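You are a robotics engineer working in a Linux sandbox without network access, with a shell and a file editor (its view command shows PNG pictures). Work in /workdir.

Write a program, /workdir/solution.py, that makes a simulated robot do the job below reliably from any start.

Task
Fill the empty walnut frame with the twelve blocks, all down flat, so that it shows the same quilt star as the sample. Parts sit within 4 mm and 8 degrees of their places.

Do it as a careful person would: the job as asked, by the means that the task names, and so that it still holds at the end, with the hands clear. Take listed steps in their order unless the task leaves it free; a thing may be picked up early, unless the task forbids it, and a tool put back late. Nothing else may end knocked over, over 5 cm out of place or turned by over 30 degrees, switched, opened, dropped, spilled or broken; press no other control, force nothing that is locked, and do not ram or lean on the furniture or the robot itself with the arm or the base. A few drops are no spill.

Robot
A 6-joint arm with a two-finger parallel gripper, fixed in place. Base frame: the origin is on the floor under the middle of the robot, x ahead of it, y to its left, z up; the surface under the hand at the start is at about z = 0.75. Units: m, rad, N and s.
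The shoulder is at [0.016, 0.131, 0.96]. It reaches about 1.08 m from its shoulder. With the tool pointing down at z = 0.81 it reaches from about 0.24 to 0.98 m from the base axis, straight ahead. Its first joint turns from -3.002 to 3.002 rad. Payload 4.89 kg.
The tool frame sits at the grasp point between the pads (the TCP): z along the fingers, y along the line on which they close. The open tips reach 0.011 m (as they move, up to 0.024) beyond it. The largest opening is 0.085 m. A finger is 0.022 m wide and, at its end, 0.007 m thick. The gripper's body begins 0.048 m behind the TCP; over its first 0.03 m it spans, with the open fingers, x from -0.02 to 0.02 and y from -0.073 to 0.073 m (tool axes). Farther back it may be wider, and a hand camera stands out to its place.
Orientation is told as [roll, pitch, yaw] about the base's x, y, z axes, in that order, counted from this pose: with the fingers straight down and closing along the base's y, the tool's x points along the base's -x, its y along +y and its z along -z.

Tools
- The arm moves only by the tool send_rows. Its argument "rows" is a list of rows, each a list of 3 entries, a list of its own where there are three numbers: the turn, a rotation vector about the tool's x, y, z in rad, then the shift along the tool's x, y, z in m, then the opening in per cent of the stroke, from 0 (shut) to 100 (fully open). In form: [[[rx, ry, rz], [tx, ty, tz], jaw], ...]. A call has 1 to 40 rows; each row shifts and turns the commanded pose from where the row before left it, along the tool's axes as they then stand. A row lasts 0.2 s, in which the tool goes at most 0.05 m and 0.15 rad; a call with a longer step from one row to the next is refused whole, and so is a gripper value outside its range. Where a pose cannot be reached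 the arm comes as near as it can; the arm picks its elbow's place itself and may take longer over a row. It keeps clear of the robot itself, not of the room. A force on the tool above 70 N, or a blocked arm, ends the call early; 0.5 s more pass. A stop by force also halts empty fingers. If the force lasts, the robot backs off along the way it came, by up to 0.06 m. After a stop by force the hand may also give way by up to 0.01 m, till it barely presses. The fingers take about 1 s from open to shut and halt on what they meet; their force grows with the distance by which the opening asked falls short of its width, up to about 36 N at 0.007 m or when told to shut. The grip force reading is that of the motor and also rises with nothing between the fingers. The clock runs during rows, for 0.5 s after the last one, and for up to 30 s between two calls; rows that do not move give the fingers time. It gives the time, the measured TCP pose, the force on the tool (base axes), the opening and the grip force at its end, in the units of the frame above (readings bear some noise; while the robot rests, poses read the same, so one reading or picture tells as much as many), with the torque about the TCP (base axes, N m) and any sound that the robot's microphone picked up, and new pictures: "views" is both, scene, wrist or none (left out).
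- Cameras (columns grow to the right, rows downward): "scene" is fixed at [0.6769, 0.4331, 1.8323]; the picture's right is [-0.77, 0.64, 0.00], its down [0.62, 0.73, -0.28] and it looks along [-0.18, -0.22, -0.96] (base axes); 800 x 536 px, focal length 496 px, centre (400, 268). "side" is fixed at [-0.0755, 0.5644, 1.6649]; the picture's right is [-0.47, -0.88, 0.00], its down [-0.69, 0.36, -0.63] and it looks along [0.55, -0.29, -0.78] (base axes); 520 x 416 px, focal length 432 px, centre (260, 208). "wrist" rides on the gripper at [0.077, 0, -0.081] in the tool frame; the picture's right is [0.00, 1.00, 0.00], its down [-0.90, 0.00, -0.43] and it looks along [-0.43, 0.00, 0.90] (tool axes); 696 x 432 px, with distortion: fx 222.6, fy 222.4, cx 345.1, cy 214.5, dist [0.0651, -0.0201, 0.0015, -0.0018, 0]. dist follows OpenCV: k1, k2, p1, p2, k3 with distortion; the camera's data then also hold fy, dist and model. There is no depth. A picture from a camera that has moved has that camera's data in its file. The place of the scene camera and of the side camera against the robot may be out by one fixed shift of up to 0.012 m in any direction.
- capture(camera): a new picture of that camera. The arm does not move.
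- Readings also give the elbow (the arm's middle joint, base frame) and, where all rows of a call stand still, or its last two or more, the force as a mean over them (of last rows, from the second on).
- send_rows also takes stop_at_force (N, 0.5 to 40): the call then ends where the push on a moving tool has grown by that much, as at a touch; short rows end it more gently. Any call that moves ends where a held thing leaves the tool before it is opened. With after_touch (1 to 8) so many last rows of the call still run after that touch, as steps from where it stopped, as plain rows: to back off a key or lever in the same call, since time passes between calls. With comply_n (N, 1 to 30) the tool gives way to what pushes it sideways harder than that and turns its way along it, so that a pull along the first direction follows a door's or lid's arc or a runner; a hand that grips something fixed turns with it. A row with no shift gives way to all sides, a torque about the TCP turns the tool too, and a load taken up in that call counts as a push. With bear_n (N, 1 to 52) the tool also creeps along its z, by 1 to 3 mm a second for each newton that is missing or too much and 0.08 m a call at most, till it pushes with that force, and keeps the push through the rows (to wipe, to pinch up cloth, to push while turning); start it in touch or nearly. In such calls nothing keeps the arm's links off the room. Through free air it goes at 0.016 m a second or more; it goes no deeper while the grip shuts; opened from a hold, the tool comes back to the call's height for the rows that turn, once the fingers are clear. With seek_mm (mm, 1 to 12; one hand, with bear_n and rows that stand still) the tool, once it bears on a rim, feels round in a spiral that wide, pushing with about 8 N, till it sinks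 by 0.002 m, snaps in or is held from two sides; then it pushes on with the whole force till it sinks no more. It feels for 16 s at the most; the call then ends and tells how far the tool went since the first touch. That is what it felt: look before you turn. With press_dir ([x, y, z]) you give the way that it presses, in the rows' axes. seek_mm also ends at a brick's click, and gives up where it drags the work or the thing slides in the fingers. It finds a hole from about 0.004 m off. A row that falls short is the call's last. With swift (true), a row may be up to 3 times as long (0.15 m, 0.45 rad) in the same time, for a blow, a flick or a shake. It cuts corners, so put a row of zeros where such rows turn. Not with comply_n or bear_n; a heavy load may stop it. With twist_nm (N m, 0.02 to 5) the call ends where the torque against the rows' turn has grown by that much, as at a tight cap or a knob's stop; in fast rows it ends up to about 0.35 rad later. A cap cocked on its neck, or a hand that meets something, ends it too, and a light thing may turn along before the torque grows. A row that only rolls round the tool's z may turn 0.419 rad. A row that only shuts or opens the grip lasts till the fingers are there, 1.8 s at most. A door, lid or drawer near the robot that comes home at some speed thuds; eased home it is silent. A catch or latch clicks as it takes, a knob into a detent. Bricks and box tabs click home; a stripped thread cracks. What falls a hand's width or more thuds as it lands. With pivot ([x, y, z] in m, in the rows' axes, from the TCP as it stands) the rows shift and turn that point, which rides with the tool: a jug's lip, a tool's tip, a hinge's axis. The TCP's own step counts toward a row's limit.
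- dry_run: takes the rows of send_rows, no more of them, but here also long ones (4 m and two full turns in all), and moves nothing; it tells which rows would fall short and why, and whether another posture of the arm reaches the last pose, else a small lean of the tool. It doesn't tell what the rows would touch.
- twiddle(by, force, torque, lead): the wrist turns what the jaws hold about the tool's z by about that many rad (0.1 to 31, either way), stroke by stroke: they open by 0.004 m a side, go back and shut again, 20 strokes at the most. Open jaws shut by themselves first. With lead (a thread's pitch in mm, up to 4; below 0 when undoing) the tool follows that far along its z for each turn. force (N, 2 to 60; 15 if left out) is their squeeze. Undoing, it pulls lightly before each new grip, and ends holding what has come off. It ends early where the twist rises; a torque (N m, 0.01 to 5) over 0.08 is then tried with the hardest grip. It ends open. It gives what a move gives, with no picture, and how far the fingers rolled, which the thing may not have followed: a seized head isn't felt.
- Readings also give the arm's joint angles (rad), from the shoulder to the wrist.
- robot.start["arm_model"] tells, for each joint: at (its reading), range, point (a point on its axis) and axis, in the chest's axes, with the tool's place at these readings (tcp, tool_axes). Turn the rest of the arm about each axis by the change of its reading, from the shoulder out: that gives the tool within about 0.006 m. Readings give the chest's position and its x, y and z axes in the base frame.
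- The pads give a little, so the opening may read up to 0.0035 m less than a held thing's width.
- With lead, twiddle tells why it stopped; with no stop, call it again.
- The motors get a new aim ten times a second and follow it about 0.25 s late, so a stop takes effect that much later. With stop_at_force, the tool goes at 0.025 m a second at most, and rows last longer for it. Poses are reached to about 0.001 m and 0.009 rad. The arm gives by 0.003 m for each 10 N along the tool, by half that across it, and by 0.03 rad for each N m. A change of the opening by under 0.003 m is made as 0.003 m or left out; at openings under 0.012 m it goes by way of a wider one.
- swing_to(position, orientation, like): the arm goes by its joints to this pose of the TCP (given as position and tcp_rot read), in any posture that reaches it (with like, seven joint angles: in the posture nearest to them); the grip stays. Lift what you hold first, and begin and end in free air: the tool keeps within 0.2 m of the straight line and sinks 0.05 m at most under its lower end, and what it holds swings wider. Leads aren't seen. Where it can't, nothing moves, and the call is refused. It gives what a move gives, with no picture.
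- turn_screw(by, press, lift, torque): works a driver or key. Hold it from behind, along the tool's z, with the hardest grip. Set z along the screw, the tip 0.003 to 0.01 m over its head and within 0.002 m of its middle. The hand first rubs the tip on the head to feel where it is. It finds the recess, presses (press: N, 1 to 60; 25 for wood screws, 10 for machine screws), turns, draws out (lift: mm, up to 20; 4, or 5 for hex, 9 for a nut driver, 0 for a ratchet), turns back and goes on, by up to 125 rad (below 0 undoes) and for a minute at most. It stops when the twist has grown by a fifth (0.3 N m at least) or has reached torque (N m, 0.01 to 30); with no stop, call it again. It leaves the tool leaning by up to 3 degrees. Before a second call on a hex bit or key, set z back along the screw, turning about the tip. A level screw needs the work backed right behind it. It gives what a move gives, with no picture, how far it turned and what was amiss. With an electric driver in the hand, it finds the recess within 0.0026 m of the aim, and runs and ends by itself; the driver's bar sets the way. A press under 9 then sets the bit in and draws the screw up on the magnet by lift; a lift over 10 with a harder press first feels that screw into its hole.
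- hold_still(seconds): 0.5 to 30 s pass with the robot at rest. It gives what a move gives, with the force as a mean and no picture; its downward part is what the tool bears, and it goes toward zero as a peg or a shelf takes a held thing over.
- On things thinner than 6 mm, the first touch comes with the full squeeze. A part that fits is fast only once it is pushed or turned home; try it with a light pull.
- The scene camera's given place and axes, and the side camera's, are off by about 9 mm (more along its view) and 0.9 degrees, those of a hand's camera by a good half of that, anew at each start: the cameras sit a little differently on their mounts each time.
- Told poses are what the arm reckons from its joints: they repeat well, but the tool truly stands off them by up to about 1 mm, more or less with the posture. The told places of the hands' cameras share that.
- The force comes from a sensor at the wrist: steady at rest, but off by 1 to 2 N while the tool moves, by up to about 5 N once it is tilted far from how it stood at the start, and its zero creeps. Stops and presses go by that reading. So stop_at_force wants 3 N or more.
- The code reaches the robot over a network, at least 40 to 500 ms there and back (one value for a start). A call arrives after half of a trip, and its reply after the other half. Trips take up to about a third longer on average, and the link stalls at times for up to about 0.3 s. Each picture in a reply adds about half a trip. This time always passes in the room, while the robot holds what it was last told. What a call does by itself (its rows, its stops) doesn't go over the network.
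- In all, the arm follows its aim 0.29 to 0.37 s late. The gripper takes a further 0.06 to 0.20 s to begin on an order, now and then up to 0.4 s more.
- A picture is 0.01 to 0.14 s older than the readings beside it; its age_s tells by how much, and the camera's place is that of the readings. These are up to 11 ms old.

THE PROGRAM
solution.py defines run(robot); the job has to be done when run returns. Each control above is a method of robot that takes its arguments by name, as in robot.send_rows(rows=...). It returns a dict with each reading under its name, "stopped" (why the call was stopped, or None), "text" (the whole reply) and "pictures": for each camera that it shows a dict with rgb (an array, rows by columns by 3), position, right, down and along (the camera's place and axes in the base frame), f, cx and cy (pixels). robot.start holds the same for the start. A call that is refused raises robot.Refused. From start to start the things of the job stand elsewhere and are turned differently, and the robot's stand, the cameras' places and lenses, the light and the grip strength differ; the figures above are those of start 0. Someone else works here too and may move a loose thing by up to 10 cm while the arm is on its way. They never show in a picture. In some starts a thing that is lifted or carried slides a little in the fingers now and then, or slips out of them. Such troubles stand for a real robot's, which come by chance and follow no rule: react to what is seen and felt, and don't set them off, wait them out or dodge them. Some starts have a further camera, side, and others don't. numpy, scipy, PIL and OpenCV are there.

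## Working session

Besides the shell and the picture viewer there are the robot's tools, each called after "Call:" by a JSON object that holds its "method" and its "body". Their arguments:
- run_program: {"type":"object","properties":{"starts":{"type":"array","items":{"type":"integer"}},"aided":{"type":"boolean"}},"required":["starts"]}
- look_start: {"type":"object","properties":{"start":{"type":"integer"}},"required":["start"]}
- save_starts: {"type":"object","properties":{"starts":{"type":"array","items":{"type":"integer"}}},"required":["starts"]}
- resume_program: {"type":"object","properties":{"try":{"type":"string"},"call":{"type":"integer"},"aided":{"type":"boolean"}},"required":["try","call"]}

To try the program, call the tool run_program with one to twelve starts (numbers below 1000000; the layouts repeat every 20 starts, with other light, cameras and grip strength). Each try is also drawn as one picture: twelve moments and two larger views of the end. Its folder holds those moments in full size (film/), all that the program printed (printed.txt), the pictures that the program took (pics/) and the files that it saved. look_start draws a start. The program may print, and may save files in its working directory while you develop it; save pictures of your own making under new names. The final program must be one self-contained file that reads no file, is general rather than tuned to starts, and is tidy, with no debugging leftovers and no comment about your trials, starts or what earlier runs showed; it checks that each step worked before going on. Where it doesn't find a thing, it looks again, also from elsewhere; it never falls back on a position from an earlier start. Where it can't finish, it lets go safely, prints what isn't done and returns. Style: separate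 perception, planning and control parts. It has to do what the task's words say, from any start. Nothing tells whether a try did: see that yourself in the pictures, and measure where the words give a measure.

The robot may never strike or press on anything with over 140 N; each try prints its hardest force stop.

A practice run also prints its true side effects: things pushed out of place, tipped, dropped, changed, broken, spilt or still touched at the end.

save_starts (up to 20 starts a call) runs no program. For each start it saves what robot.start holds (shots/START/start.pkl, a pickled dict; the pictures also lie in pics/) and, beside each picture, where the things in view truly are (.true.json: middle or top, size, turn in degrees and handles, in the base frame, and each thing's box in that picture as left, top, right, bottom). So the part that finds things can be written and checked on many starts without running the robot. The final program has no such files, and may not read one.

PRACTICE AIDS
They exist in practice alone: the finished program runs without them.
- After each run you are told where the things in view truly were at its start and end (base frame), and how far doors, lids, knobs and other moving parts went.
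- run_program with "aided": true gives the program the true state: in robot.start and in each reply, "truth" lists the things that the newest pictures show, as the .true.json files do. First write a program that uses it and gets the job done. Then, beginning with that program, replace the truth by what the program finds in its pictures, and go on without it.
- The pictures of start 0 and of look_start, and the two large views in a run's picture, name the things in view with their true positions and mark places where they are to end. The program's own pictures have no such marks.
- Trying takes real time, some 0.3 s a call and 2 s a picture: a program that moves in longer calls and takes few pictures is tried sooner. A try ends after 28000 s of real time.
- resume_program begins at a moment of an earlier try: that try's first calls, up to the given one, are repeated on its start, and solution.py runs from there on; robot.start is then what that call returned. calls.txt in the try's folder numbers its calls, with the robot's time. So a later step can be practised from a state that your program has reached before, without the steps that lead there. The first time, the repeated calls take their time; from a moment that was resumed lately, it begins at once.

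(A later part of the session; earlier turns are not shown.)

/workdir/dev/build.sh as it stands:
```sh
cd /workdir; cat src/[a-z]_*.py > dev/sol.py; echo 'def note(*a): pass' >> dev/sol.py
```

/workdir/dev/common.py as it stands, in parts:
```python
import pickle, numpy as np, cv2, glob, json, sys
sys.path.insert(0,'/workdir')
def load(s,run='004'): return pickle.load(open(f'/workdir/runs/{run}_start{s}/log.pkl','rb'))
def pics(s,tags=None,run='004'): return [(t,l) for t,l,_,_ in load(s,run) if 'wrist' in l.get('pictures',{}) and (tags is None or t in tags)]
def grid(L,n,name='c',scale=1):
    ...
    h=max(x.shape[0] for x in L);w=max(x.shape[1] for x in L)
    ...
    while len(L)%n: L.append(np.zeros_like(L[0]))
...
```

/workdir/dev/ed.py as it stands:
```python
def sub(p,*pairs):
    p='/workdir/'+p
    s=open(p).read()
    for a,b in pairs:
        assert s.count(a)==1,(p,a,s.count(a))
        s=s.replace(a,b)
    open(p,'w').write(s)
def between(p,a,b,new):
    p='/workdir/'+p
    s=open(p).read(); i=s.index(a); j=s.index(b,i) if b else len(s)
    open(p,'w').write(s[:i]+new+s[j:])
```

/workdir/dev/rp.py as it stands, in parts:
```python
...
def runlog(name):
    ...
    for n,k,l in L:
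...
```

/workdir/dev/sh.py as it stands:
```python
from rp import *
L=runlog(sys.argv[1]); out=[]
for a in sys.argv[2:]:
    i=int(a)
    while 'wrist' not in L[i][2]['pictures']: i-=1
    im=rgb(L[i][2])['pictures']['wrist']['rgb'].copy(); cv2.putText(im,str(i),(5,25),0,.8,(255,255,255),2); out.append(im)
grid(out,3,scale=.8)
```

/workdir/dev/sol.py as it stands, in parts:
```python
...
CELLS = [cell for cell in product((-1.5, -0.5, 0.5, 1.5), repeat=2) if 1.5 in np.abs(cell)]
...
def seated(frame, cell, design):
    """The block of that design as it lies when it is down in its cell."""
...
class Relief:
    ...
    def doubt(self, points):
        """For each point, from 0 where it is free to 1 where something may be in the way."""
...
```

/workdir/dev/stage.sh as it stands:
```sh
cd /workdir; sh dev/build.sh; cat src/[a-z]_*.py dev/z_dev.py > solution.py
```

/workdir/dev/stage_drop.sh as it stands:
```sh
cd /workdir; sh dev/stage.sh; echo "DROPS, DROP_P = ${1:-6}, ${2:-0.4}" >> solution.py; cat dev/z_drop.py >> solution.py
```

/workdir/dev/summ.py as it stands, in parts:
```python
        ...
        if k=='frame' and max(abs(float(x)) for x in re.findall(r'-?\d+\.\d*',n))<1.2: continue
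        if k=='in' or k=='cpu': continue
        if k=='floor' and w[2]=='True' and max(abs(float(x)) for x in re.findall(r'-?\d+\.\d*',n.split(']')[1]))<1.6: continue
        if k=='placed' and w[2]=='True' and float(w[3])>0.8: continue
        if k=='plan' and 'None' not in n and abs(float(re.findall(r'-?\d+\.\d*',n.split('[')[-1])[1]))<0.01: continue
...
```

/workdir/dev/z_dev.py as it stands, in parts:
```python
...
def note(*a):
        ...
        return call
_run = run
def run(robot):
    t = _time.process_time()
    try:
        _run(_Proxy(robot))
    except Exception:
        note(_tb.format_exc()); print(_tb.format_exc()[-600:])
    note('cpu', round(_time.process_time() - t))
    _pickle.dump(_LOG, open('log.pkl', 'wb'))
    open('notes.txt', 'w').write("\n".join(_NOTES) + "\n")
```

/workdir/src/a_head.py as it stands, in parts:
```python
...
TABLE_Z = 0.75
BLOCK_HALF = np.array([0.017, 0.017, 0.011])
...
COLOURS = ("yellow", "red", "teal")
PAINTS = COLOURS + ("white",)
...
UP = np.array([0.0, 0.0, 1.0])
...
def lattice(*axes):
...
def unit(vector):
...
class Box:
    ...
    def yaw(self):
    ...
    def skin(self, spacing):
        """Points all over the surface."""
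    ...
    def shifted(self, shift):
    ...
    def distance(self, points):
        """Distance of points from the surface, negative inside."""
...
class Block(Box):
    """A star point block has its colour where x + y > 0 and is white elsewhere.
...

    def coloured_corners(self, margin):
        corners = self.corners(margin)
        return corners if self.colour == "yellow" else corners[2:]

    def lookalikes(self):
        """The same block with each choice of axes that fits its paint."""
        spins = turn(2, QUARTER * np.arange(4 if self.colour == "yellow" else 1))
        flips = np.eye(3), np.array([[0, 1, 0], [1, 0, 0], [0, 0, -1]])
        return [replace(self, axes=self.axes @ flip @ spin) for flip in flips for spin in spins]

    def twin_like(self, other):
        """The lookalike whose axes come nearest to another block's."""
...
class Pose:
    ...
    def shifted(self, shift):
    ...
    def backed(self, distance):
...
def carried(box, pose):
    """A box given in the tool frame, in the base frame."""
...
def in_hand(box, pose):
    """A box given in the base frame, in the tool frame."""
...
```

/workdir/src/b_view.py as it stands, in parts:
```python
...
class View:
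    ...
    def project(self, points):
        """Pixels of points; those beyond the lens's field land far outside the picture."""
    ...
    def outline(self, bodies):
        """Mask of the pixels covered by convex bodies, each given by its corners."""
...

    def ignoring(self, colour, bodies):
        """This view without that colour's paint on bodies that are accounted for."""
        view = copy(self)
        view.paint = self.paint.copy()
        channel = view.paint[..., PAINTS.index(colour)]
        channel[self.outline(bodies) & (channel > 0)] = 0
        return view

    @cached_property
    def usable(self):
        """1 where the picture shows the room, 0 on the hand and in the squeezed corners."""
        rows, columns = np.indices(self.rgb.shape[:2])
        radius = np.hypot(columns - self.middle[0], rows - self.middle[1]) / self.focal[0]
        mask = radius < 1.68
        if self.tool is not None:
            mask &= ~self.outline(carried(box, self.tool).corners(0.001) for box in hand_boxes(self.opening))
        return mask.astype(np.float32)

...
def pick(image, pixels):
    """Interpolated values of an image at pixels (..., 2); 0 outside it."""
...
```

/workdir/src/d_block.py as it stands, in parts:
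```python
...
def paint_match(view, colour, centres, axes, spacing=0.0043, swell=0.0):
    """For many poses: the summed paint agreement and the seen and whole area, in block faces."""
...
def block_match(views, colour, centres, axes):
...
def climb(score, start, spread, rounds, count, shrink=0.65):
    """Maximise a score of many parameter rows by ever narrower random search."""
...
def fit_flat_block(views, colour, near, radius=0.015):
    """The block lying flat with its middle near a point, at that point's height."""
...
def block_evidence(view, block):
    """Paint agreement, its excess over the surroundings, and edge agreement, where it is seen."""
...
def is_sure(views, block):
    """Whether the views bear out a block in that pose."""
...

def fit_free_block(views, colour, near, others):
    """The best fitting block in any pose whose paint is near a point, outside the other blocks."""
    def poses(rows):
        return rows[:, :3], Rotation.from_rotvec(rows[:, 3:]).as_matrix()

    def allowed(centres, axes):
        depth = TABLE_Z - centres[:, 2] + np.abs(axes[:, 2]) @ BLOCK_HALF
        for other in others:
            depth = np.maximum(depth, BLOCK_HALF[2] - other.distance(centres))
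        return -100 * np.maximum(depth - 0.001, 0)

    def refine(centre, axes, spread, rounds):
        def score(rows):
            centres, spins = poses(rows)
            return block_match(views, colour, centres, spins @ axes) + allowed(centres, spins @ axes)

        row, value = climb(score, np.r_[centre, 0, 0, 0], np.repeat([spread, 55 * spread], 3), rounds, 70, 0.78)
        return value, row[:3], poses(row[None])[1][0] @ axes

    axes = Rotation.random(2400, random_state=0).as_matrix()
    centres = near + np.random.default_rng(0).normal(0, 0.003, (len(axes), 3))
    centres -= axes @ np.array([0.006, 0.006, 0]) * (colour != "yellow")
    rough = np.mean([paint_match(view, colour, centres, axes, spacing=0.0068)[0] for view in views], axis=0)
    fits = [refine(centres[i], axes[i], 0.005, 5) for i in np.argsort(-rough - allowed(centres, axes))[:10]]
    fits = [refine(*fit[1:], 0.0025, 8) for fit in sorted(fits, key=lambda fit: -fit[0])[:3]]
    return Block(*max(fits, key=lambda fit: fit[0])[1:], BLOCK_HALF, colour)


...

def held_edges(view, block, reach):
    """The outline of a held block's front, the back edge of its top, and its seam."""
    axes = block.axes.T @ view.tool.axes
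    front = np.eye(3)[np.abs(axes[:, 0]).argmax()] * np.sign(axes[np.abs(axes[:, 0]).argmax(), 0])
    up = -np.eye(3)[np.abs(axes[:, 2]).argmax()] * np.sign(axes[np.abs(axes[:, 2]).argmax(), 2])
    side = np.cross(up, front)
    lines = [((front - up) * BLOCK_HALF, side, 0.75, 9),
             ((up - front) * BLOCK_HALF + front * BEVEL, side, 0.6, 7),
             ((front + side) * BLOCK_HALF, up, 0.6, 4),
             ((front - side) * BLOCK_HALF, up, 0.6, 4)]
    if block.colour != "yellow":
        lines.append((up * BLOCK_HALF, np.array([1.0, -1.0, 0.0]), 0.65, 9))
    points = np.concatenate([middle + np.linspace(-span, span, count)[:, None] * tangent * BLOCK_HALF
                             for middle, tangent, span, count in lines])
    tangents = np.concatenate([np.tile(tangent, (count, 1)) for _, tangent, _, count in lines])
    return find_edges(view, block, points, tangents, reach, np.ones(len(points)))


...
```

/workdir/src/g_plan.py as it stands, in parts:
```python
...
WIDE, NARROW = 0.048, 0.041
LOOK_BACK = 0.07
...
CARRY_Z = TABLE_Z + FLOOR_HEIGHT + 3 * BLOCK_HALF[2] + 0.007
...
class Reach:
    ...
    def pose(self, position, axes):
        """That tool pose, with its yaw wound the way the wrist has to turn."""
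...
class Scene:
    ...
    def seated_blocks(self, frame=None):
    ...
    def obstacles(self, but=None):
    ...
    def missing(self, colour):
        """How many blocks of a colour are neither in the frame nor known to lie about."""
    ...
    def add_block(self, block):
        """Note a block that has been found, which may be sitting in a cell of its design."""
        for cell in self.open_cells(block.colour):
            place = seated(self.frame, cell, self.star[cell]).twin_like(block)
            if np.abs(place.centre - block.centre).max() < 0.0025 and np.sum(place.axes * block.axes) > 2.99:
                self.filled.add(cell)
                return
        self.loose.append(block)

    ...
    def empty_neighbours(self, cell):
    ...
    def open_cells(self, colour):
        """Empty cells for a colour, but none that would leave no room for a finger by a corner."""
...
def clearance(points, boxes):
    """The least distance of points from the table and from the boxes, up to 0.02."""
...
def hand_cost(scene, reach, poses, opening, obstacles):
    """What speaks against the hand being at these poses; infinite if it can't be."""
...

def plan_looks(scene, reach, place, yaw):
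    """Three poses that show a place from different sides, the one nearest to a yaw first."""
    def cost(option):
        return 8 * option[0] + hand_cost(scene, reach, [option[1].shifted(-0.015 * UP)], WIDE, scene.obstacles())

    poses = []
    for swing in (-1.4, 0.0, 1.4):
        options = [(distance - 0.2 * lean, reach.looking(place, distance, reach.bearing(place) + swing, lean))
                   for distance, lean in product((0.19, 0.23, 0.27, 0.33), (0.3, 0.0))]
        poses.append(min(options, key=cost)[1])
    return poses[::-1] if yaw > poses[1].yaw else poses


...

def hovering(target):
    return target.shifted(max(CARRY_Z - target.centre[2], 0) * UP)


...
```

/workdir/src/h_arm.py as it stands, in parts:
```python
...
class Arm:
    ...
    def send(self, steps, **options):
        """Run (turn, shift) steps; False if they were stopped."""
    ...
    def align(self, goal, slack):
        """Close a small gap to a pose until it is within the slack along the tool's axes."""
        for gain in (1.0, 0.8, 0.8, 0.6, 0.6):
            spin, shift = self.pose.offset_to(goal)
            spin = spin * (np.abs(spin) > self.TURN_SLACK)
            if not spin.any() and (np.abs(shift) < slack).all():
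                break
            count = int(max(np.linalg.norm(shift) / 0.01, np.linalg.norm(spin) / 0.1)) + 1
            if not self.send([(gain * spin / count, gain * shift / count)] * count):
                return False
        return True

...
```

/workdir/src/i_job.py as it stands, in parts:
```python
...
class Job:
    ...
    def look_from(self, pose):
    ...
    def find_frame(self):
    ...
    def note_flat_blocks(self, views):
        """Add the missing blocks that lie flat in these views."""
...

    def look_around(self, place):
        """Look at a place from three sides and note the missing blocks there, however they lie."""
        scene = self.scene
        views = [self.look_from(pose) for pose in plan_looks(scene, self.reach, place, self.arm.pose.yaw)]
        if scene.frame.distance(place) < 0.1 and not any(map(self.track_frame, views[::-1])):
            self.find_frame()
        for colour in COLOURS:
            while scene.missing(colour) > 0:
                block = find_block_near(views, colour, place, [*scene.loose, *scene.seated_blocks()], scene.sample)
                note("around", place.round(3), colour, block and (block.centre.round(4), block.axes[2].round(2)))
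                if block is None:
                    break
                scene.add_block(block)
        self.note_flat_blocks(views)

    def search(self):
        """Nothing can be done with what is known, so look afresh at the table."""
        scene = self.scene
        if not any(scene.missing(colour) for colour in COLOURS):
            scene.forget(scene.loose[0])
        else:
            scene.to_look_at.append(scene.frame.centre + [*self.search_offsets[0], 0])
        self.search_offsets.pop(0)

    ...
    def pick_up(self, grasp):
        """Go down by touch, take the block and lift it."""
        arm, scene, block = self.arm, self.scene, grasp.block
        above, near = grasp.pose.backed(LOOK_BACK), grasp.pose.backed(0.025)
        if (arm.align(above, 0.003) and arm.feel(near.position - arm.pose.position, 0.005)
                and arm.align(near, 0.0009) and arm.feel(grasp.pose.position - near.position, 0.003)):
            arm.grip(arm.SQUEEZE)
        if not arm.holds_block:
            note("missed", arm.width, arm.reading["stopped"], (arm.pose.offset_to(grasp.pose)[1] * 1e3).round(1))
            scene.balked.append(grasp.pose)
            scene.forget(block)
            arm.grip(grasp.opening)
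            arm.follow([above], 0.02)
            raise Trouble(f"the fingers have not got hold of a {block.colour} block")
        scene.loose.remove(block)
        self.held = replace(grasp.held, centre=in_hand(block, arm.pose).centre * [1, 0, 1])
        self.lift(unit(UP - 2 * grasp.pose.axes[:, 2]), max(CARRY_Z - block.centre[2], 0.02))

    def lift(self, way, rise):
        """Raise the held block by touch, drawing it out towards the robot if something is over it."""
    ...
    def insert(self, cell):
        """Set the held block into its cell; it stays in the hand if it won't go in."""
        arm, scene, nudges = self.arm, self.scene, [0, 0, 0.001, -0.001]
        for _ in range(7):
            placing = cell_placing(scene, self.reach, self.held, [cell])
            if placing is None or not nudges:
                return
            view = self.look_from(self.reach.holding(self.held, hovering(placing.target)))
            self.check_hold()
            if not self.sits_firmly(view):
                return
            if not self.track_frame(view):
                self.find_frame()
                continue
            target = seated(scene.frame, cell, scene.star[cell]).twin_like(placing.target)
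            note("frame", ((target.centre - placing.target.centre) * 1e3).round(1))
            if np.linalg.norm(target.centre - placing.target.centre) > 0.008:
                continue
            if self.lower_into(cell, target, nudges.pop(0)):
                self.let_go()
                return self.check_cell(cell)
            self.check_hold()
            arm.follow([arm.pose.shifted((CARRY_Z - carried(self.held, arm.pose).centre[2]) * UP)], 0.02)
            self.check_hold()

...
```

View /workdir/runs/008_start3/film.png

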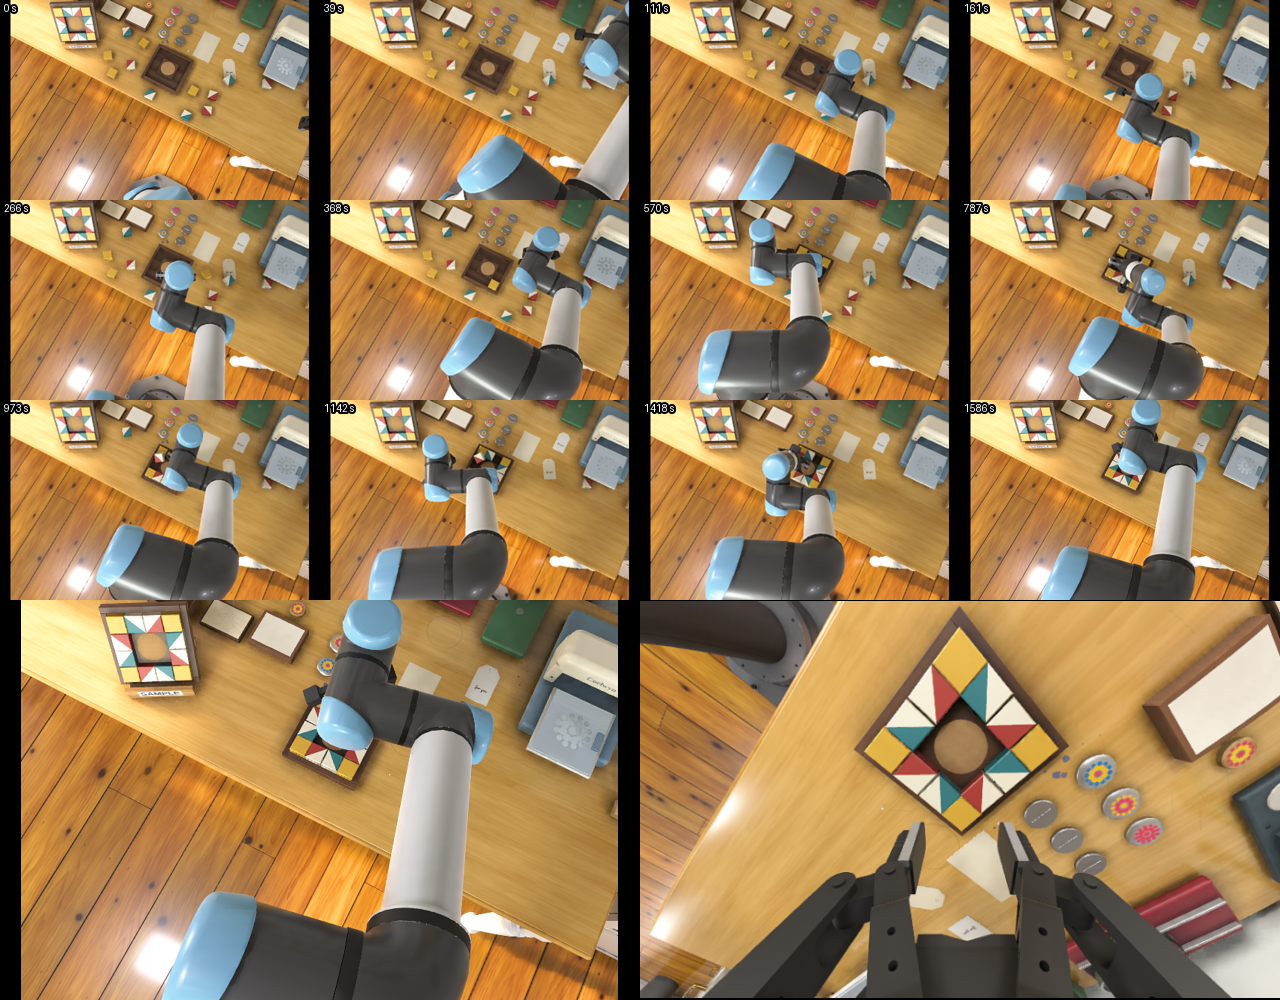

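```bash
cd /workdir/dev; grep -E "^\[(3[3-6][0-9]|4[3-5][0-9]|5[0-9][0-9])\] (plan|placed|in |floor)" ../runs/008_start3/notes.txt | cut -c1-110; python3 - <<'E'
from rp import *
np.set_printoptions(suppress=True,linewidth=200)
L=runlog('008_start3')
for i in list(range(345,350))+list(range(570,588)):
    n,k,l=L[i]; print(i,len(k['rows']),k.get('stop_at_force'),l['position'],l['tcp_rot'],l['force'],l['stopped'] and l['stopped'][:50])
for i in (335,346,446,516,579):
    while not L[i][2]['pictures']: i+=1
    print(i,[(t['name'][:4],t['centre'],t['yaw']) for t in L[i][2]['truth'] if 'block' in t['name'] and t['centre'][2]>0.77 or 'frame' in t['name']])
E
python3 sh.py 008_start3 336 346 446 516 548 580
```

```text
[336] plan teal [0.489 0.127 0.761] (-0.5, 1.5) [-0.05  0.    0.05  0.21]
[369] plan teal [0.519 0.414 0.761] (0.5, -1.5) [2.87 0.   0.05 0.11]
[432] in [0.  0.1 3.5] [0.7, -0.5, -0.3]
[434] floor True [-0.4  0.1  1.2] [0.6, -1.6, 1.1]
[437] placed True 1.0
[437] plan teal [0.698 0.511 0.761] (-0.5, 1.5) [0.66 0.   0.04 0.21]
[505] plan teal [0.519 0.414 0.761] (-0.5, 1.5) [-0.27  0.    0.05  0.21]
[539] plan teal [0.519 0.414 0.761] (-0.5, 1.5) [-0.27  0.    0.05  0.21]
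[557] in [0.3 0.2 3.1] [1.1, -0.5, -0.4]
[559] floor True [-0.5 -0.2  0.6] [0.6, 0.0, 0.9]
[562] placed True 1.0
[562] plan red [ 0.761 -0.111  0.761] (0.5, 1.5) [0.25 0.52 0.05 0.11]
[568] plan red [ 0.76  -0.11   0.761] (0.5, 1.5) [0.26 0.52 0.05 0.11]
345 8 None [0.6139, 0.3323, 0.824] [-0.002, -0.003, -0.01] [0.4, -0.7, -0.2] None
346 1 None [0.6138, 0.332, 0.824] [-0.003, -0.003, -0.01] [0.2, -0.7, -0.1] None
347 1 None [0.6162, 0.3319, 0.8242] [-0.007, 0.003, -0.002] [0.2, -0.4, -0.5] None
348 10 4.0 [0.6157, 0.3321, 0.8163] [-0.007, 0.003, -0.002] [0.1, -0.4, 0.8] stopped in row 6: the force on the tool changed by
349 2 None [0.6158, 0.3321, 0.8242] [-0.007, 0.003, -0.002] [0.9, -0.3, -0.6] None
570 9 4.0 [0.7371, -0.117, 0.8069] [-0.003, -0.524, 0.26] [-0.2, -0.8, 1.5] None
571 9 4.0 [0.7495, -0.1137, 0.7857] [-0.003, -0.524, 0.26] [0.1, -0.4, 1.0] None
572 1 None [0.7495, -0.1138, 0.786] [-0.002, -0.524, 0.26] [-0.3, -0.7, 1.2] None
573 2 None [0.7495, -0.1137, 0.79] [-0.003, -0.524, 0.26] [0.1, -1.3, 0.4] None
574 8 4.0 [0.7435, -0.1153, 0.8044] [-0.003, -0.524, 0.26] [-0.3, -1.0, 0.6] stopped in row 5: the force on the tool changed by
575 2 None [0.7454, -0.1146, 0.8017] [-0.003, -0.524, 0.26] [0.2, -0.4, 0.7] None
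576 4 4.0 [0.7298, -0.113, 0.8009] [-0.002, -0.524, 0.26] [0.0, -1.3, 0.3] None
577 6 4.0 [0.7207, -0.1156, 0.8277] [-0.002, -0.524, 0.26] [-0.1, -0.8, 0.6] None
578 15 None [0.6357, 0.3329, 0.8298] [0.005, -0.527, 0.0] [-1.7, -2.8, 5.6] None
579 1 None [0.6357, 0.3329, 0.8297] [0.005, -0.527, 0.002] [-0.9, -2.6, 4.5] None
580 1 None [0.6354, 0.3323, 0.8295] [0.012, -0.531, -0.003] [0.2, -2.3, 10.6] None
581 1 None [0.6353, 0.3323, 0.8294] [0.012, -0.534, -0.004] [-0.3, -0.4, 13.3] None
582 1 None [0.6352, 0.3323, 0.8295] [0.003, -0.534, -0.007] [-2.4, 1.3, 19.2] None
583 1 None [0.6353, 0.3324, 0.8294] [0.007, -0.534, -0.007] [-2.7, 1.1, 20.8] None
584 1 None [0.6354, 0.3321, 0.8292] [0.012, -0.534, -0.007] [-3.8, 1.8, 24.6] None
585 11 4.0 [0.6355, 0.3319, 0.8297] [0.003, -0.534, -0.003] [0.8, -0.2, 4.8] stopped in row 3: the force on the tool changed by
586 2 None [0.6359, 0.3309, 0.8298] [-0.002, -0.534, -0.002] [-0.9, -0.3, 9.5] None
587 2 None [0.636, 0.3316, 0.8295] [0.003, -0.527, -0.005] [0.6, 0.0, 14.8] None
335 [('waln', [0.63, 0.28, 0.76], -90.0), ('corn', [0.683, 0.333, 0.773], 0.0), ('star', [0.578, 0.262, 0.773], -180.0), ('star', [0.628, 0.325, 0.784], 94.0), ('corn', [0.577, 0.227, 0.773], -180.0), ('corn', [0.577, 0.333, 0.773], 0.0), ('star', [0.578, 0.298, 0.773], -180.0), ('corn', [0.683, 0.227, 0.773], -90.0)]
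346 [('waln', [0.63, 0.28, 0.76], -90.0), ('corn', [0.683, 0.333, 0.773], 0.0), ('star', [0.578, 0.262, 0.773], -180.0), ('star', [0.649, 0.33, 0.784], 34.0), ('corn', [0.577, 0.227, 0.773], -180.0), ('corn', [0.577, 0.333, 0.773], 0.0), ('star', [0.614, 0.332, 0.801], -1.0), ('star', [0.578, 0.298, 0.773], -180.0), ('corn', [0.683, 0.227, 0.773], -90.0)]
446 [('waln', [0.63, 0.28, 0.76], -90.0), ('corn', [0.683, 0.333, 0.773], 0.0), ('star', [0.579, 0.262, 0.773], -179.0), ('star', [0.648, 0.334, 0.785], 49.0), ('corn', [0.578, 0.227, 0.773], -180.0), ('star', [0.682, 0.299, 0.773], -90.0), ('star', [0.613, 0.227, 0.773], -89.0), ('corn', [0.577, 0.333, 0.773], 0.0), ('star', [0.65, 0.228, 0.773], -180.0), ('star', [0.578, 0.298, 0.773], -179.0), ('corn', [0.684, 0.227, 0.773], -90.0), ('star', [0.612, 0.332, 0.802], 0.0)]
521 [('waln', [0.631, 0.28, 0.76], -90.0), ('corn', [0.683, 0.333, 0.773], 0.0), ('star', [0.579, 0.262, 0.773], -179.0), ('star', [0.653, 0.332, 0.786], 62.0), ('corn', [0.578, 0.227, 0.773], -180.0), ('star', [0.683, 0.299, 0.773], -90.0), ('star', [0.613, 0.227, 0.773], -89.0), ('corn', [0.577, 0.333, 0.773], 0.0), ('star', [0.65, 0.228, 0.773], -180.0), ('star', [0.579, 0.298, 0.773], -180.0), ('corn', [0.684, 0.227, 0.773], -90.0), ('star', [0.614, 0.332, 0.802], 0.0)]
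579 [('waln', [0.631, 0.28, 0.76], -90.0), ('corn', [0.683, 0.333, 0.773], 0.0), ('star', [0.579, 0.262, 0.773], -179.0), ('star', [0.643, 0.367, 0.787], 90.0), ('corn', [0.578, 0.227, 0.773], -180.0), ('star', [0.683, 0.299, 0.773], -90.0), ('star', [0.613, 0.227, 0.773], -89.0), ('corn', [0.577, 0.333, 0.773], 0.0), ('star', [0.65, 0.228, 0.773], -180.0), ('star', [0.578, 0.298, 0.773], -178.0), ('corn', [0.684, 0.227, 0.773], -90.0), ('star', [0.612, 0.333, 0.773], 0.0), ('star', [0.648, 0.333, 0.805], 90.0)]
```

View /workdir/dev/c.png

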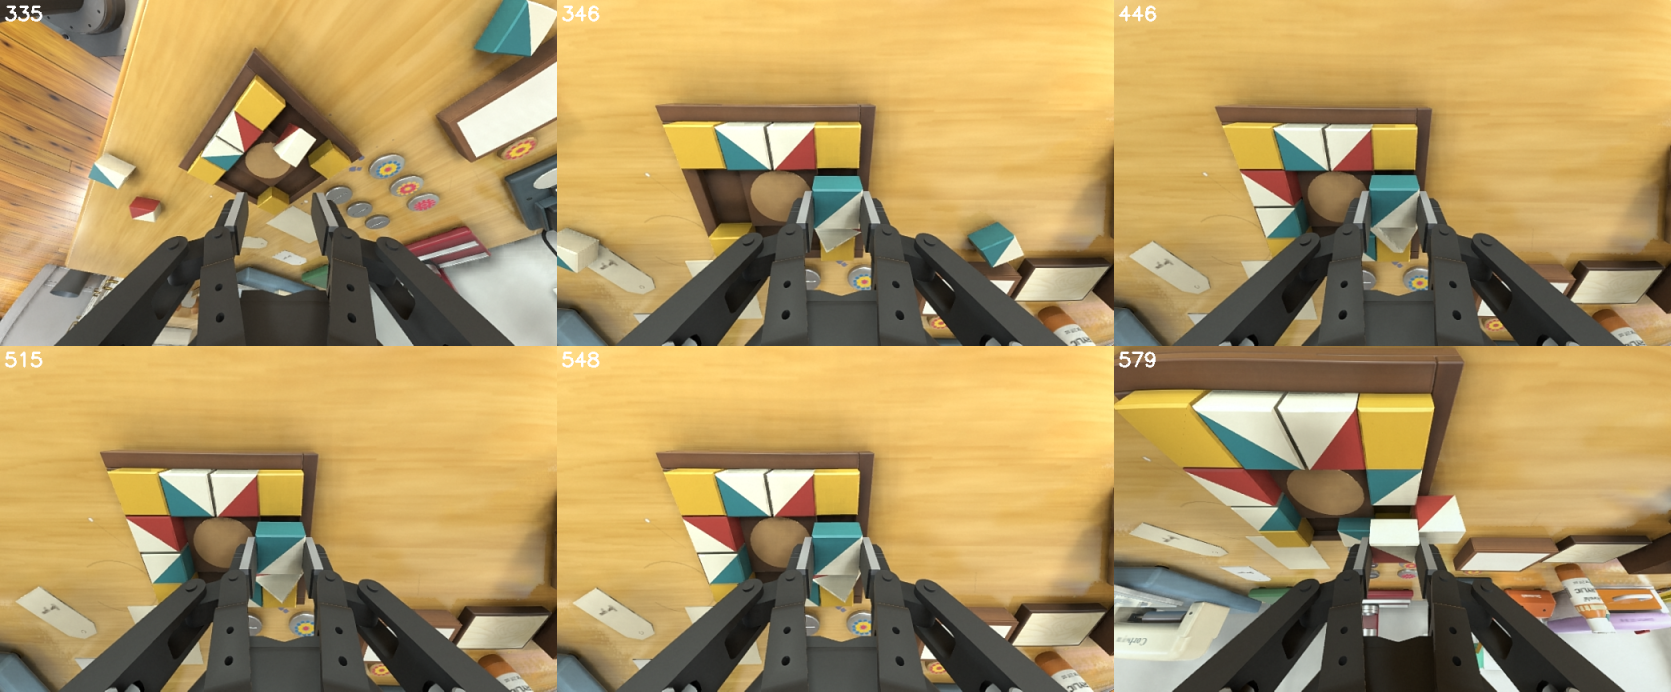

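```bash
cd /workdir/dev; python3 - <<'E'
from ed import *
between('src/a_head.py','    def coloured_corners','    def lookalikes','''    def painted_parts(self, margin):
        """The corners of its parts, by their paint."""
        corners = self.corners(margin)
        return {"yellow": corners} if self.colour == "yellow" else {self.colour: corners[2:], "white": corners[:6]}

''')
between('src/b_view.py','    def ignoring','    @cached_property\n    def usable','''    def ignoring(self, blocks, boxes):
        """This view without the paint that known blocks account for, and without any on the boxes."""
        view = copy(self)
        view.paint = self.paint.copy()
        parts = [block.painted_parts(0.002) for block in blocks]
        for index, name in enumerate(PAINTS):
            covered = self.outline([part[name] for part in parts if name in part] + [box.corners() for box in boxes])
            view.paint[covered, index] = np.minimum(view.paint[covered, index], 0)
        return view

''')
between('src/d_block.py','def fit_free_block','def held_edges','''def paint_clumps(views, colour, place):
    """The points near a place, on the table or above it, around which a block's paints crowd most."""
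    ticks, heights = np.arange(-0.1, 0.101, 0.004), np.arange(0.011, 0.052, 0.004)
    points = lattice(place[0] + ticks, place[1] + ticks, TABLE_Z + heights)
    paint = np.mean([pick(view.paint, view.project(points)).clip(0) for view in views], axis=0)
    paint = paint.reshape(len(ticks), len(ticks), len(heights), len(PAINTS))
    coloured = paint[..., PAINTS.index(colour)]
    painted = coloured if colour == "yellow" else coloured + paint[..., PAINTS.index("white")]
    crowd = gaussian_filter(painted ** 2, 2) - 0.6 * gaussian_filter(painted ** 2, (6, 6, 2))
    crowd, clumps = (crowd * np.sqrt(gaussian_filter(coloured, 3))).ravel(), []
    for _ in range(4):
        clumps.append(points[crowd.argmax()])
        crowd[np.linalg.norm(points - clumps[-1], axis=1) < 0.028] = -np.inf
    return clumps


def fit_free_block(views, colour, clumps, others):
    """The best fitting block in any pose near one of the points, outside the table and other blocks."""
    def intrusion(centres, axes):
        depth = TABLE_Z - centres[:, 2] + np.abs(axes[:, 2]) @ BLOCK_HALF
        for other in others:
            depth = np.maximum(depth, BLOCK_HALF[2] - other.distance(centres))
        return 100 * np.maximum(depth - 0.001, 0)

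    def refine(centre, axes, spread, rounds):
        def poses(rows):
            return rows[:, :3], Rotation.from_rotvec(rows[:, 3:]).as_matrix() @ axes

        row, value = climb(lambda rows: block_match(views, colour, *poses(rows)) - intrusion(*poses(rows)),
                           np.r_[centre, 0, 0, 0], np.repeat([spread, 55 * spread], 3), rounds, 60, 0.78)
        return value, row[:3], poses(row[None])[1][0]

    fits = []
    for clump in clumps:
        axes = Rotation.random(2000, random_state=0).as_matrix()
        centres = clump + np.random.default_rng(0).normal(0, 0.004, (len(axes), 3))
        rough = np.mean([paint_match(view, colour, centres, axes, spacing=0.0068)[0] for view in views], axis=0)
        fits += [(value, centre, spin) for value, centre, spin in zip(rough - intrusion(centres, axes), centres, axes)]
    for count, spread, rounds in ((30, 0.004, 3), (8, 0.003, 5), (2, 0.0015, 6)):
        fits = [refine(*fit[1:], spread, rounds) for fit in sorted(fits, key=lambda fit: -fit[0])[:count]]
    return Block(*max(fits, key=lambda fit: fit[0])[1:], BLOCK_HALF, colour)


def find_block_near(views, colour, place, others, sample):
    """A block of that colour, however it lies, within a hand's width of a place; or None."""
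    def score(block):
        return block_match(views, colour, block.centre[None], block.axes[None])[0]

    views = [view.ignoring(others, sample) for view in views]
    others = [other for other in others if np.linalg.norm(other.centre - place) < 0.18]
    block = fit_free_block(views, colour, paint_clumps(views, colour, place), others)
    flat = fit_flat_block(views, colour, np.r_[block.centre[:2], TABLE_Z + BLOCK_HALF[2]], 0.009)
    note("free", colour, block.centre.round(3), block.axes[2].round(2), round(score(block), 2), round(score(flat), 2), np.mean([block_evidence(view, block) for view in views], axis=0).round(2))
    if score(flat) > score(block) - 0.12 and all(other.distance(flat.centre) > 0.012 for other in others):
        block = flat
    return replace(block, studied=True) if is_sure(views, block) else None


''')
sub('src/g_plan.py',('''def plan_looks(scene, reach, place, yaw):
    """Three poses that show a place from different sides, the one nearest to a yaw first."""''',
'''def plan_looks(scene, reach, place, swings, yaw):
    """Poses that show a place from sides swung round it, beginning at the end nearer to a yaw."""'''),
("    for swing in (-1.4, 0.0, 1.4):\n","    for swing in swings:\n"),
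('''def hovering(target):''','''def lifting_way(scene, reach, grasp):
    """The direction in which to lift: straight up, or towards the robot from under something."""
    def cost(slant):
        way = UP + slant * back
        poses = [grasp.pose.shifted(rise * way) for rise in (0.012, 0.024, 0.036)]
        load = np.concatenate([carried(grasp.held, pose).skin(0.006) for pose in poses])
        others = scene.obstacles(but=grasp.block)
        return (0.4 * slant + min(hand_cost(scene, reach, poses, NARROW, others), 5) + (clearance(load, others) < 0)
                + 0.2 * np.sqrt(scene.relief.doubt(load).sum()))

    back = unit((reach.base - grasp.pose.position) * [1, 1, 0])
    return unit(UP + min((0, 0.4, 0.8, 1.4), key=cost) * back)


def hovering(target):'''),
('''        for cell in self.open_cells(block.colour):
            place = seated(self.frame, cell, self.star[cell]).twin_like(block)
            if np.abs(place.centre - block.centre).max() < 0.0025 and np.sum(place.axes * block.axes) > 2.99:
''','''        for cell in set(CELLS) - self.filled:
            place = seated(self.frame, cell, self.star[cell]).twin_like(block)
            if (place.colour == block.colour and np.abs(place.centre - block.centre).max() < 0.0025
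                    and np.sum(place.axes * block.axes) > 2.99):
'''))
sub('src/h_arm.py',('''            if not self.send([(gain * spin / count, gain * shift / count)] * count):
                return False
''','''            went = self.send([(gain * spin / count, gain * shift / count)] * count)
            if not went or np.linalg.norm(self.reading["force"]) > 3 * self.TOUCH:
                return False
'''))
between('src/i_job.py','    def look_around','    def search','''    def recheck_seated(self, views):
        """Take a block that has been pushed along the channel for a loose one."""
        scene = self.scene
        for cell in [cell for cell in scene.filled if scene.empty_neighbours(cell)]:
            place = seated(scene.frame, cell, scene.star[cell])
            block = fit_flat_block(views, place.colour, place.centre)
            note("recheck", cell, ((block.centre - place.centre) * 1e3).round(1), is_sure(views, block))
            if np.linalg.norm(block.centre - place.centre) > 0.003 and is_sure(views, block):
                scene.filled.remove(cell)
                scene.loose.append(replace(block, studied=True))

    def look_around(self, place):
        """Look at a place from three sides, or six, and note the missing blocks there, however they lie."""
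        scene, views = self.scene, []
        for swings in ((-1.4, 0.0, 1.4), (-2.3, 0.7, 2.3)):
            views += [self.look_from(pose) for pose in plan_looks(scene, self.reach, place, swings, self.arm.pose.yaw)]
            if scene.frame.distance(place) < 0.1 and len(views) == 3:
                if not any(map(self.track_frame, views)):
                    self.find_frame()
                self.recheck_seated(views)
            for colour in COLOURS:
                while scene.missing(colour) > 0:
                    block = find_block_near(views, colour, place, [*scene.loose, *scene.seated_blocks()], scene.sample)
                    note("around", place.round(3), colour, block and (block.centre.round(4), block.axes[2].round(2)))
                    if block is None:
                        break
                    scene.add_block(block)
            self.note_flat_blocks(views)
            if not any(map(scene.missing, COLOURS)):
                return

''')
sub('src/i_job.py',("if not any(scene.missing(colour) for colour in COLOURS):","if not any(map(scene.missing, COLOURS)):"),
('''        scene.loose.remove(block)
        self.held = replace(grasp.held, centre=in_hand(block, arm.pose).centre * [1, 0, 1])
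        self.lift(unit(UP - 2 * grasp.pose.axes[:, 2]), max(CARRY_Z - block.centre[2], 0.02))
''','''        scene.loose.remove(block)
        self.held = replace(grasp.held, centre=in_hand(block, arm.pose).centre * [1, 0, 1])
        self.lift(way, max(CARRY_Z - block.centre[2], 0.02))
'''),
('''        above, near = grasp.pose.backed(LOOK_BACK), grasp.pose.backed(0.025)
''','''        above, near = grasp.pose.backed(LOOK_BACK), grasp.pose.backed(0.025)
        way = lifting_way(scene, self.reach, grasp)
        if way[2] < 0.99: note("way", way.round(2))
'''),
('''            if placing is None or not nudges:
                return
''','''            if not nudges:
                scene.to_look_at.append(seated(scene.frame, cell, scene.star[cell]).centre)
            if placing is None or not nudges:
                return
'''))
sub('dev/z_dev.py',("_run = run\n","""_CASES = []
_fbn = find_block_near
def find_block_near(views, colour, place, others, sample):
    plain = lambda b: dict(vars(b))
    _CASES.append((len(_LOG), [v.told_eye for v in views], colour, place, [plain(b) for b in others], [plain(b) for b in sample]))
    return _fbn(views, colour, place, others, sample)
_run = run
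"""),("    open('notes.txt'","    _pickle.dump(_CASES, open('cases.pkl', 'wb'))\n    open('notes.txt'"))
sub('dev/summ.py',("        if k=='in' or","        if k=='recheck' and max(abs(float(x)) for x in re.findall(r'-?\\d+\\.\\d*',n.split(')')[1]))<1.6: continue\n        if k=='around' and 'None' not in n: continue\n        if k=='trouble' and 'slipped' in n and 'DROP' in ''.join(N): continue\n        if k=='laid' and w[2]=='True' and 'True [' in n[20:] and max(abs(float(x)) for x in re.findall(r'-?\\d+\\.\\d*',n.split('[')[-1]))<3: continue\n        if k=='in' or"),("<1.6: continue\n        if k=='placed'","<2.1: continue\n        if k=='placed'"))
E
cd ..; sh dev/stage_drop.sh 9 0.5; python3 -c "import solution"
```

```text
(no output)
```

Call:
{"method": "run_program", "body": {"starts": [5,18,23], "aided": true}}

```text
start 5: the program ran to its end; ended at 996 s after 416 calls; force stops 0; side effects: none; picture: runs/009_start5/film.png
truly, at the start (base frame, m): walnut frame middle [0.729, 0.276, 0.76], turned -90.0 degrees; corner block middle [0.709, 0.451, 0.761], turned 76.0 degrees; star point block middle [0.662, 0.127, 0.761], turned 105.0 degrees; star point block middle [0.601, 0.237, 0.761], turned -25.0 degrees; corner block middle [0.656, 0.547, 0.761], turned 140.0 degrees; star point block middle [0.742, -0.058, 0.761], turned -32.0 degrees; star point block middle [0.757, 0.04, 0.761], turned -94.0 degrees; corner block middle [0.731, 0.129, 0.761], turned -144.0 degrees; star point block middle [0.795, 0.122, 0.761], turned -4.0 degrees; star point block middle [0.619, 0.485, 0.761], turned -174.0 degrees; corner block middle [0.755, 0.396, 0.761], turned -176.0 degrees; star point block middle [0.779, 0.602, 0.761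], turned 19.0 degrees; star point block middle [0.694, 0.009, 0.761], turned 64.0 degrees; badge back middle [0.87, 0.29, 0.753], turned -90.0 degrees; plain card middle [0.9, 0.18, 0.75], turned -90.0 degrees
truly, at the end (base frame, m): walnut frame middle [0.728, 0.276, 0.76], turned -90.0 degrees; corner block middle [0.781, 0.329, 0.773], turned 90.0 degrees; star point block middle [0.676, 0.256, 0.773], turned 90.0 degrees; star point block middle [0.747, 0.328, 0.773], turned 90.0 degrees; corner block middle [0.782, 0.223, 0.773], turned -179.0 degrees; star point block middle [0.747, 0.224, 0.773], turned -89.0 degrees; star point block middle [0.711, 0.223, 0.773], turned 0.0 degrees; corner block middle [0.675, 0.328, 0.773], turned -180.0 degrees; star point block middle [0.711, 0.328, 0.773], turned 1.0 degrees; star point block middle [0.676, 0.293, 0.773], turned -180.0 degrees; corner block middle [0.676, 0.222, 0.773], turned -180.0 degrees; star point block middle [0.781, 0.294, 0.773], turned -90.0 degrees; star point block middle [0.781, 0.257, 0.773], turned 1.0 degrees; badge back middle [0.87, 0.29, 0.753], turned -90.0 degrees; badge front middle [0.87, 0.37, 0.754], turned -90.0 degrees; plain card middle [0.9, 0.179, 0.75], turned -90.0 degrees
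truly, parts that move: roller embosser folder turns from 0 (shut) to 110 (open) degrees: -0 at the start, -0 to -0 on the way, -0 at the end; roller embosser plate slides from 0 (shut) to 250 (open) mm: 0 at the start, 0 to 0 on the way, 0 at the end
Trying again, as a yellow block has slipped from the fingers.
Trying again, as a yellow block has slipped from the fingers.
Trying again, as a red block has slipped from the fingers.
Trying again, as a red block has slipped from the fingers.
Trying again, as the arm has not got where it was sent.
Trying again, as a teal block has slipped from the fingers.
Done: the frame shows the star.

start 18: the program ran to its end; ended at 1212 s after 591 calls; force stops 0; side effects: none; picture: runs/009_start18/film.png
truly, at the start (base frame, m): walnut frame middle [0.73, 0.38, 0.76], turned -90.0 degrees; corner block middle [0.608, 0.457, 0.761], turned 95.0 degrees; star point block middle [0.753, 0.609, 0.761], turned -78.0 degrees; star point block middle [0.679, 0.208, 0.761], turned 161.0 degrees; corner block middle [0.67, 0.541, 0.761], turned -112.0 degrees; star point block middle [0.599, 0.299, 0.761], turned 144.0 degrees; star point block middle [0.777, 0.118, 0.761], turned 47.0 degrees; corner block middle [0.636, 0.041, 0.761], turned 66.0 degrees; star point block middle [0.62, 0.235, 0.761], turned 14.0 degrees; star point block middle [0.63, 0.619, 0.761], turned 42.0 degrees; corner block middle [0.604, 0.392, 0.761], turned -115.0 degrees; star point block middle [0.685, 0.7, 0.761], turned -105.0 degrees; star point block middle [0.65, 0.123, 0.761], turned 120.0 degrees
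truly, at the end (base frame, m): walnut frame middle [0.73, 0.38, 0.76], turned -90.0 degrees; corner block middle [0.783, 0.327, 0.773], turned 90.0 degrees; star point block middle [0.782, 0.397, 0.773], turned -90.0 degrees; star point block middle [0.677, 0.398, 0.773], turned 180.0 degrees; corner block middle [0.677, 0.433, 0.773], turned -90.0 degrees; star point block middle [0.677, 0.362, 0.773], turned 90.0 degrees; star point block middle [0.783, 0.361, 0.773], turned 0.0 degrees; corner block middle [0.783, 0.433, 0.773], turned 180.0 degrees; star point block middle [0.749, 0.327, 0.773], turned 180.0 degrees; star point block middle [0.749, 0.432, 0.773], turned 90.0 degrees; corner block middle [0.678, 0.328, 0.773], turned -90.0 degrees; star point block middle [0.713, 0.433, 0.773], turned 0.0 degrees; star point block middle [0.713, 0.328, 0.773], turned -90.0 degrees; badge back middle [0.87, 0.39, 0.753], turned -90.0 degrees; badge front middle [0.87, 0.47, 0.754], turned -90.0 degrees; plain card middle [0.9, 0.28, 0.75], turned -90.0 degrees
truly, parts that move: roller embosser folder turns from 0 (shut) to 110 (open) degrees: -0 at the start, -0 to -0 on the way, -0 at the end; roller embosser plate slides from 0 (shut) to 250 (open) mm: 0 at the start, 0 to 0 on the way, 0 at the end
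Trying again, as a yellow block has slipped from the fingers.
Trying again, as a yellow block has slipped from the fingers.
Trying again, as a yellow block has slipped from the fingers.
Trying again, as a yellow block has slipped from the fingers.
Trying again, as a yellow block has slipped from the fingers.
Trying again, as a yellow block has slipped from the fingers.
Trying again, as a yellow block has slipped from the fingers.
Trying again, as the arm has not got where it was sent.
Trying again, as a teal block has slipped from the fingers.
Trying again, as a teal block has slipped from the fingers.
Done: the frame shows the star.

start 23: the program ran to its end; ended at 1403 s after 579 calls; force stops 0; side effects: none; picture: runs/009_start23/film.png
truly, at the start (base frame, m): walnut frame middle [0.63, 0.28, 0.76], turned -90.0 degrees; corner block middle [0.568, 0.528, 0.761], turned 36.0 degrees; star point block middle [0.501, 0.294, 0.761], turned -179.0 degrees; star point block middle [0.614, 0.068, 0.761], turned 11.0 degrees; corner block middle [0.686, 0.422, 0.761], turned 173.0 degrees; star point block middle [0.702, 0.036, 0.762], turned 60.0 degrees; star point block middle [0.546, 0.062, 0.761], turned -69.0 degrees; corner block middle [0.596, 0.146, 0.761], turned 177.0 degrees; star point block middle [0.49, 0.127, 0.761], turned -3.0 degrees; star point block middle [0.576, 0.424, 0.761], turned -150.0 degrees; corner block middle [0.51, 0.473, 0.761], turned 90.0 degrees; star point block middle [0.698, 0.51, 0.761], turned 37.0 degrees; star point block middle [0.761, -0.11, 0.761], turned 105.0 degrees; finished sample middle [0.605, 0.681, 0.827], turned -60.0 degrees
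truly, at the end (base frame, m): walnut frame middle [0.63, 0.281, 0.76], turned -90.0 degrees; corner block middle [0.683, 0.228, 0.773], turned -90.0 degrees; star point block middle [0.578, 0.262, 0.773], turned 91.0 degrees; star point block middle [0.649, 0.333, 0.773], turned 90.0 degrees; corner block middle [0.577, 0.227, 0.773], turned 90.0 degrees; star point block middle [0.649, 0.228, 0.773], turned -179.0 degrees; star point block middle [0.683, 0.262, 0.773], turned 1.0 degrees; corner block middle [0.577, 0.334, 0.773], turned -180.0 degrees; star point block middle [0.612, 0.333, 0.773], turned 1.0 degrees; star point block middle [0.578, 0.299, 0.773], turned -179.0 degrees; corner block middle [0.683, 0.334, 0.773], turned -180.0 degrees; star point block middle [0.683, 0.299, 0.773], turned -90.0 degrees; star point block middle [0.612, 0.228, 0.773], turned -90.0 degrees; badge back middle [0.77, 0.29, 0.753], turned -90.0 degrees; badge front middle [0.77, 0.37, 0.754], turned -90.0 degrees; plain card middle [0.8, 0.18, 0.75], turned -90.0 degrees
truly, parts that move: roller embosser folder turns from 0 (shut) to 110 (open) degrees: -0 at the start, -0 to -0 on the way, -0 at the end; roller embosser plate slides from 0 (shut) to 250 (open) mm: 0 at the start, 0 to 0 on the way, 0 at the end
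Trying again, as a yellow block has slipped from the fingers.
Trying again, as a yellow block has slipped from the fingers.
Trying again, as a yellow block has slipped from the fingers.
Trying again, as a yellow block has slipped from the fingers.
Trying again, as a yellow block has slipped from the fingers.
Trying again, as a yellow block has slipped from the fingers.
Trying again, as a yellow block has slipped from the fingers.
Trying again, as a yellow block has slipped from the fingers.
Trying again, as the fingers have not got hold of a yellow block.
Trying again, as a yellow block has slipped from the fingers.
Done: the frame shows the star.
```

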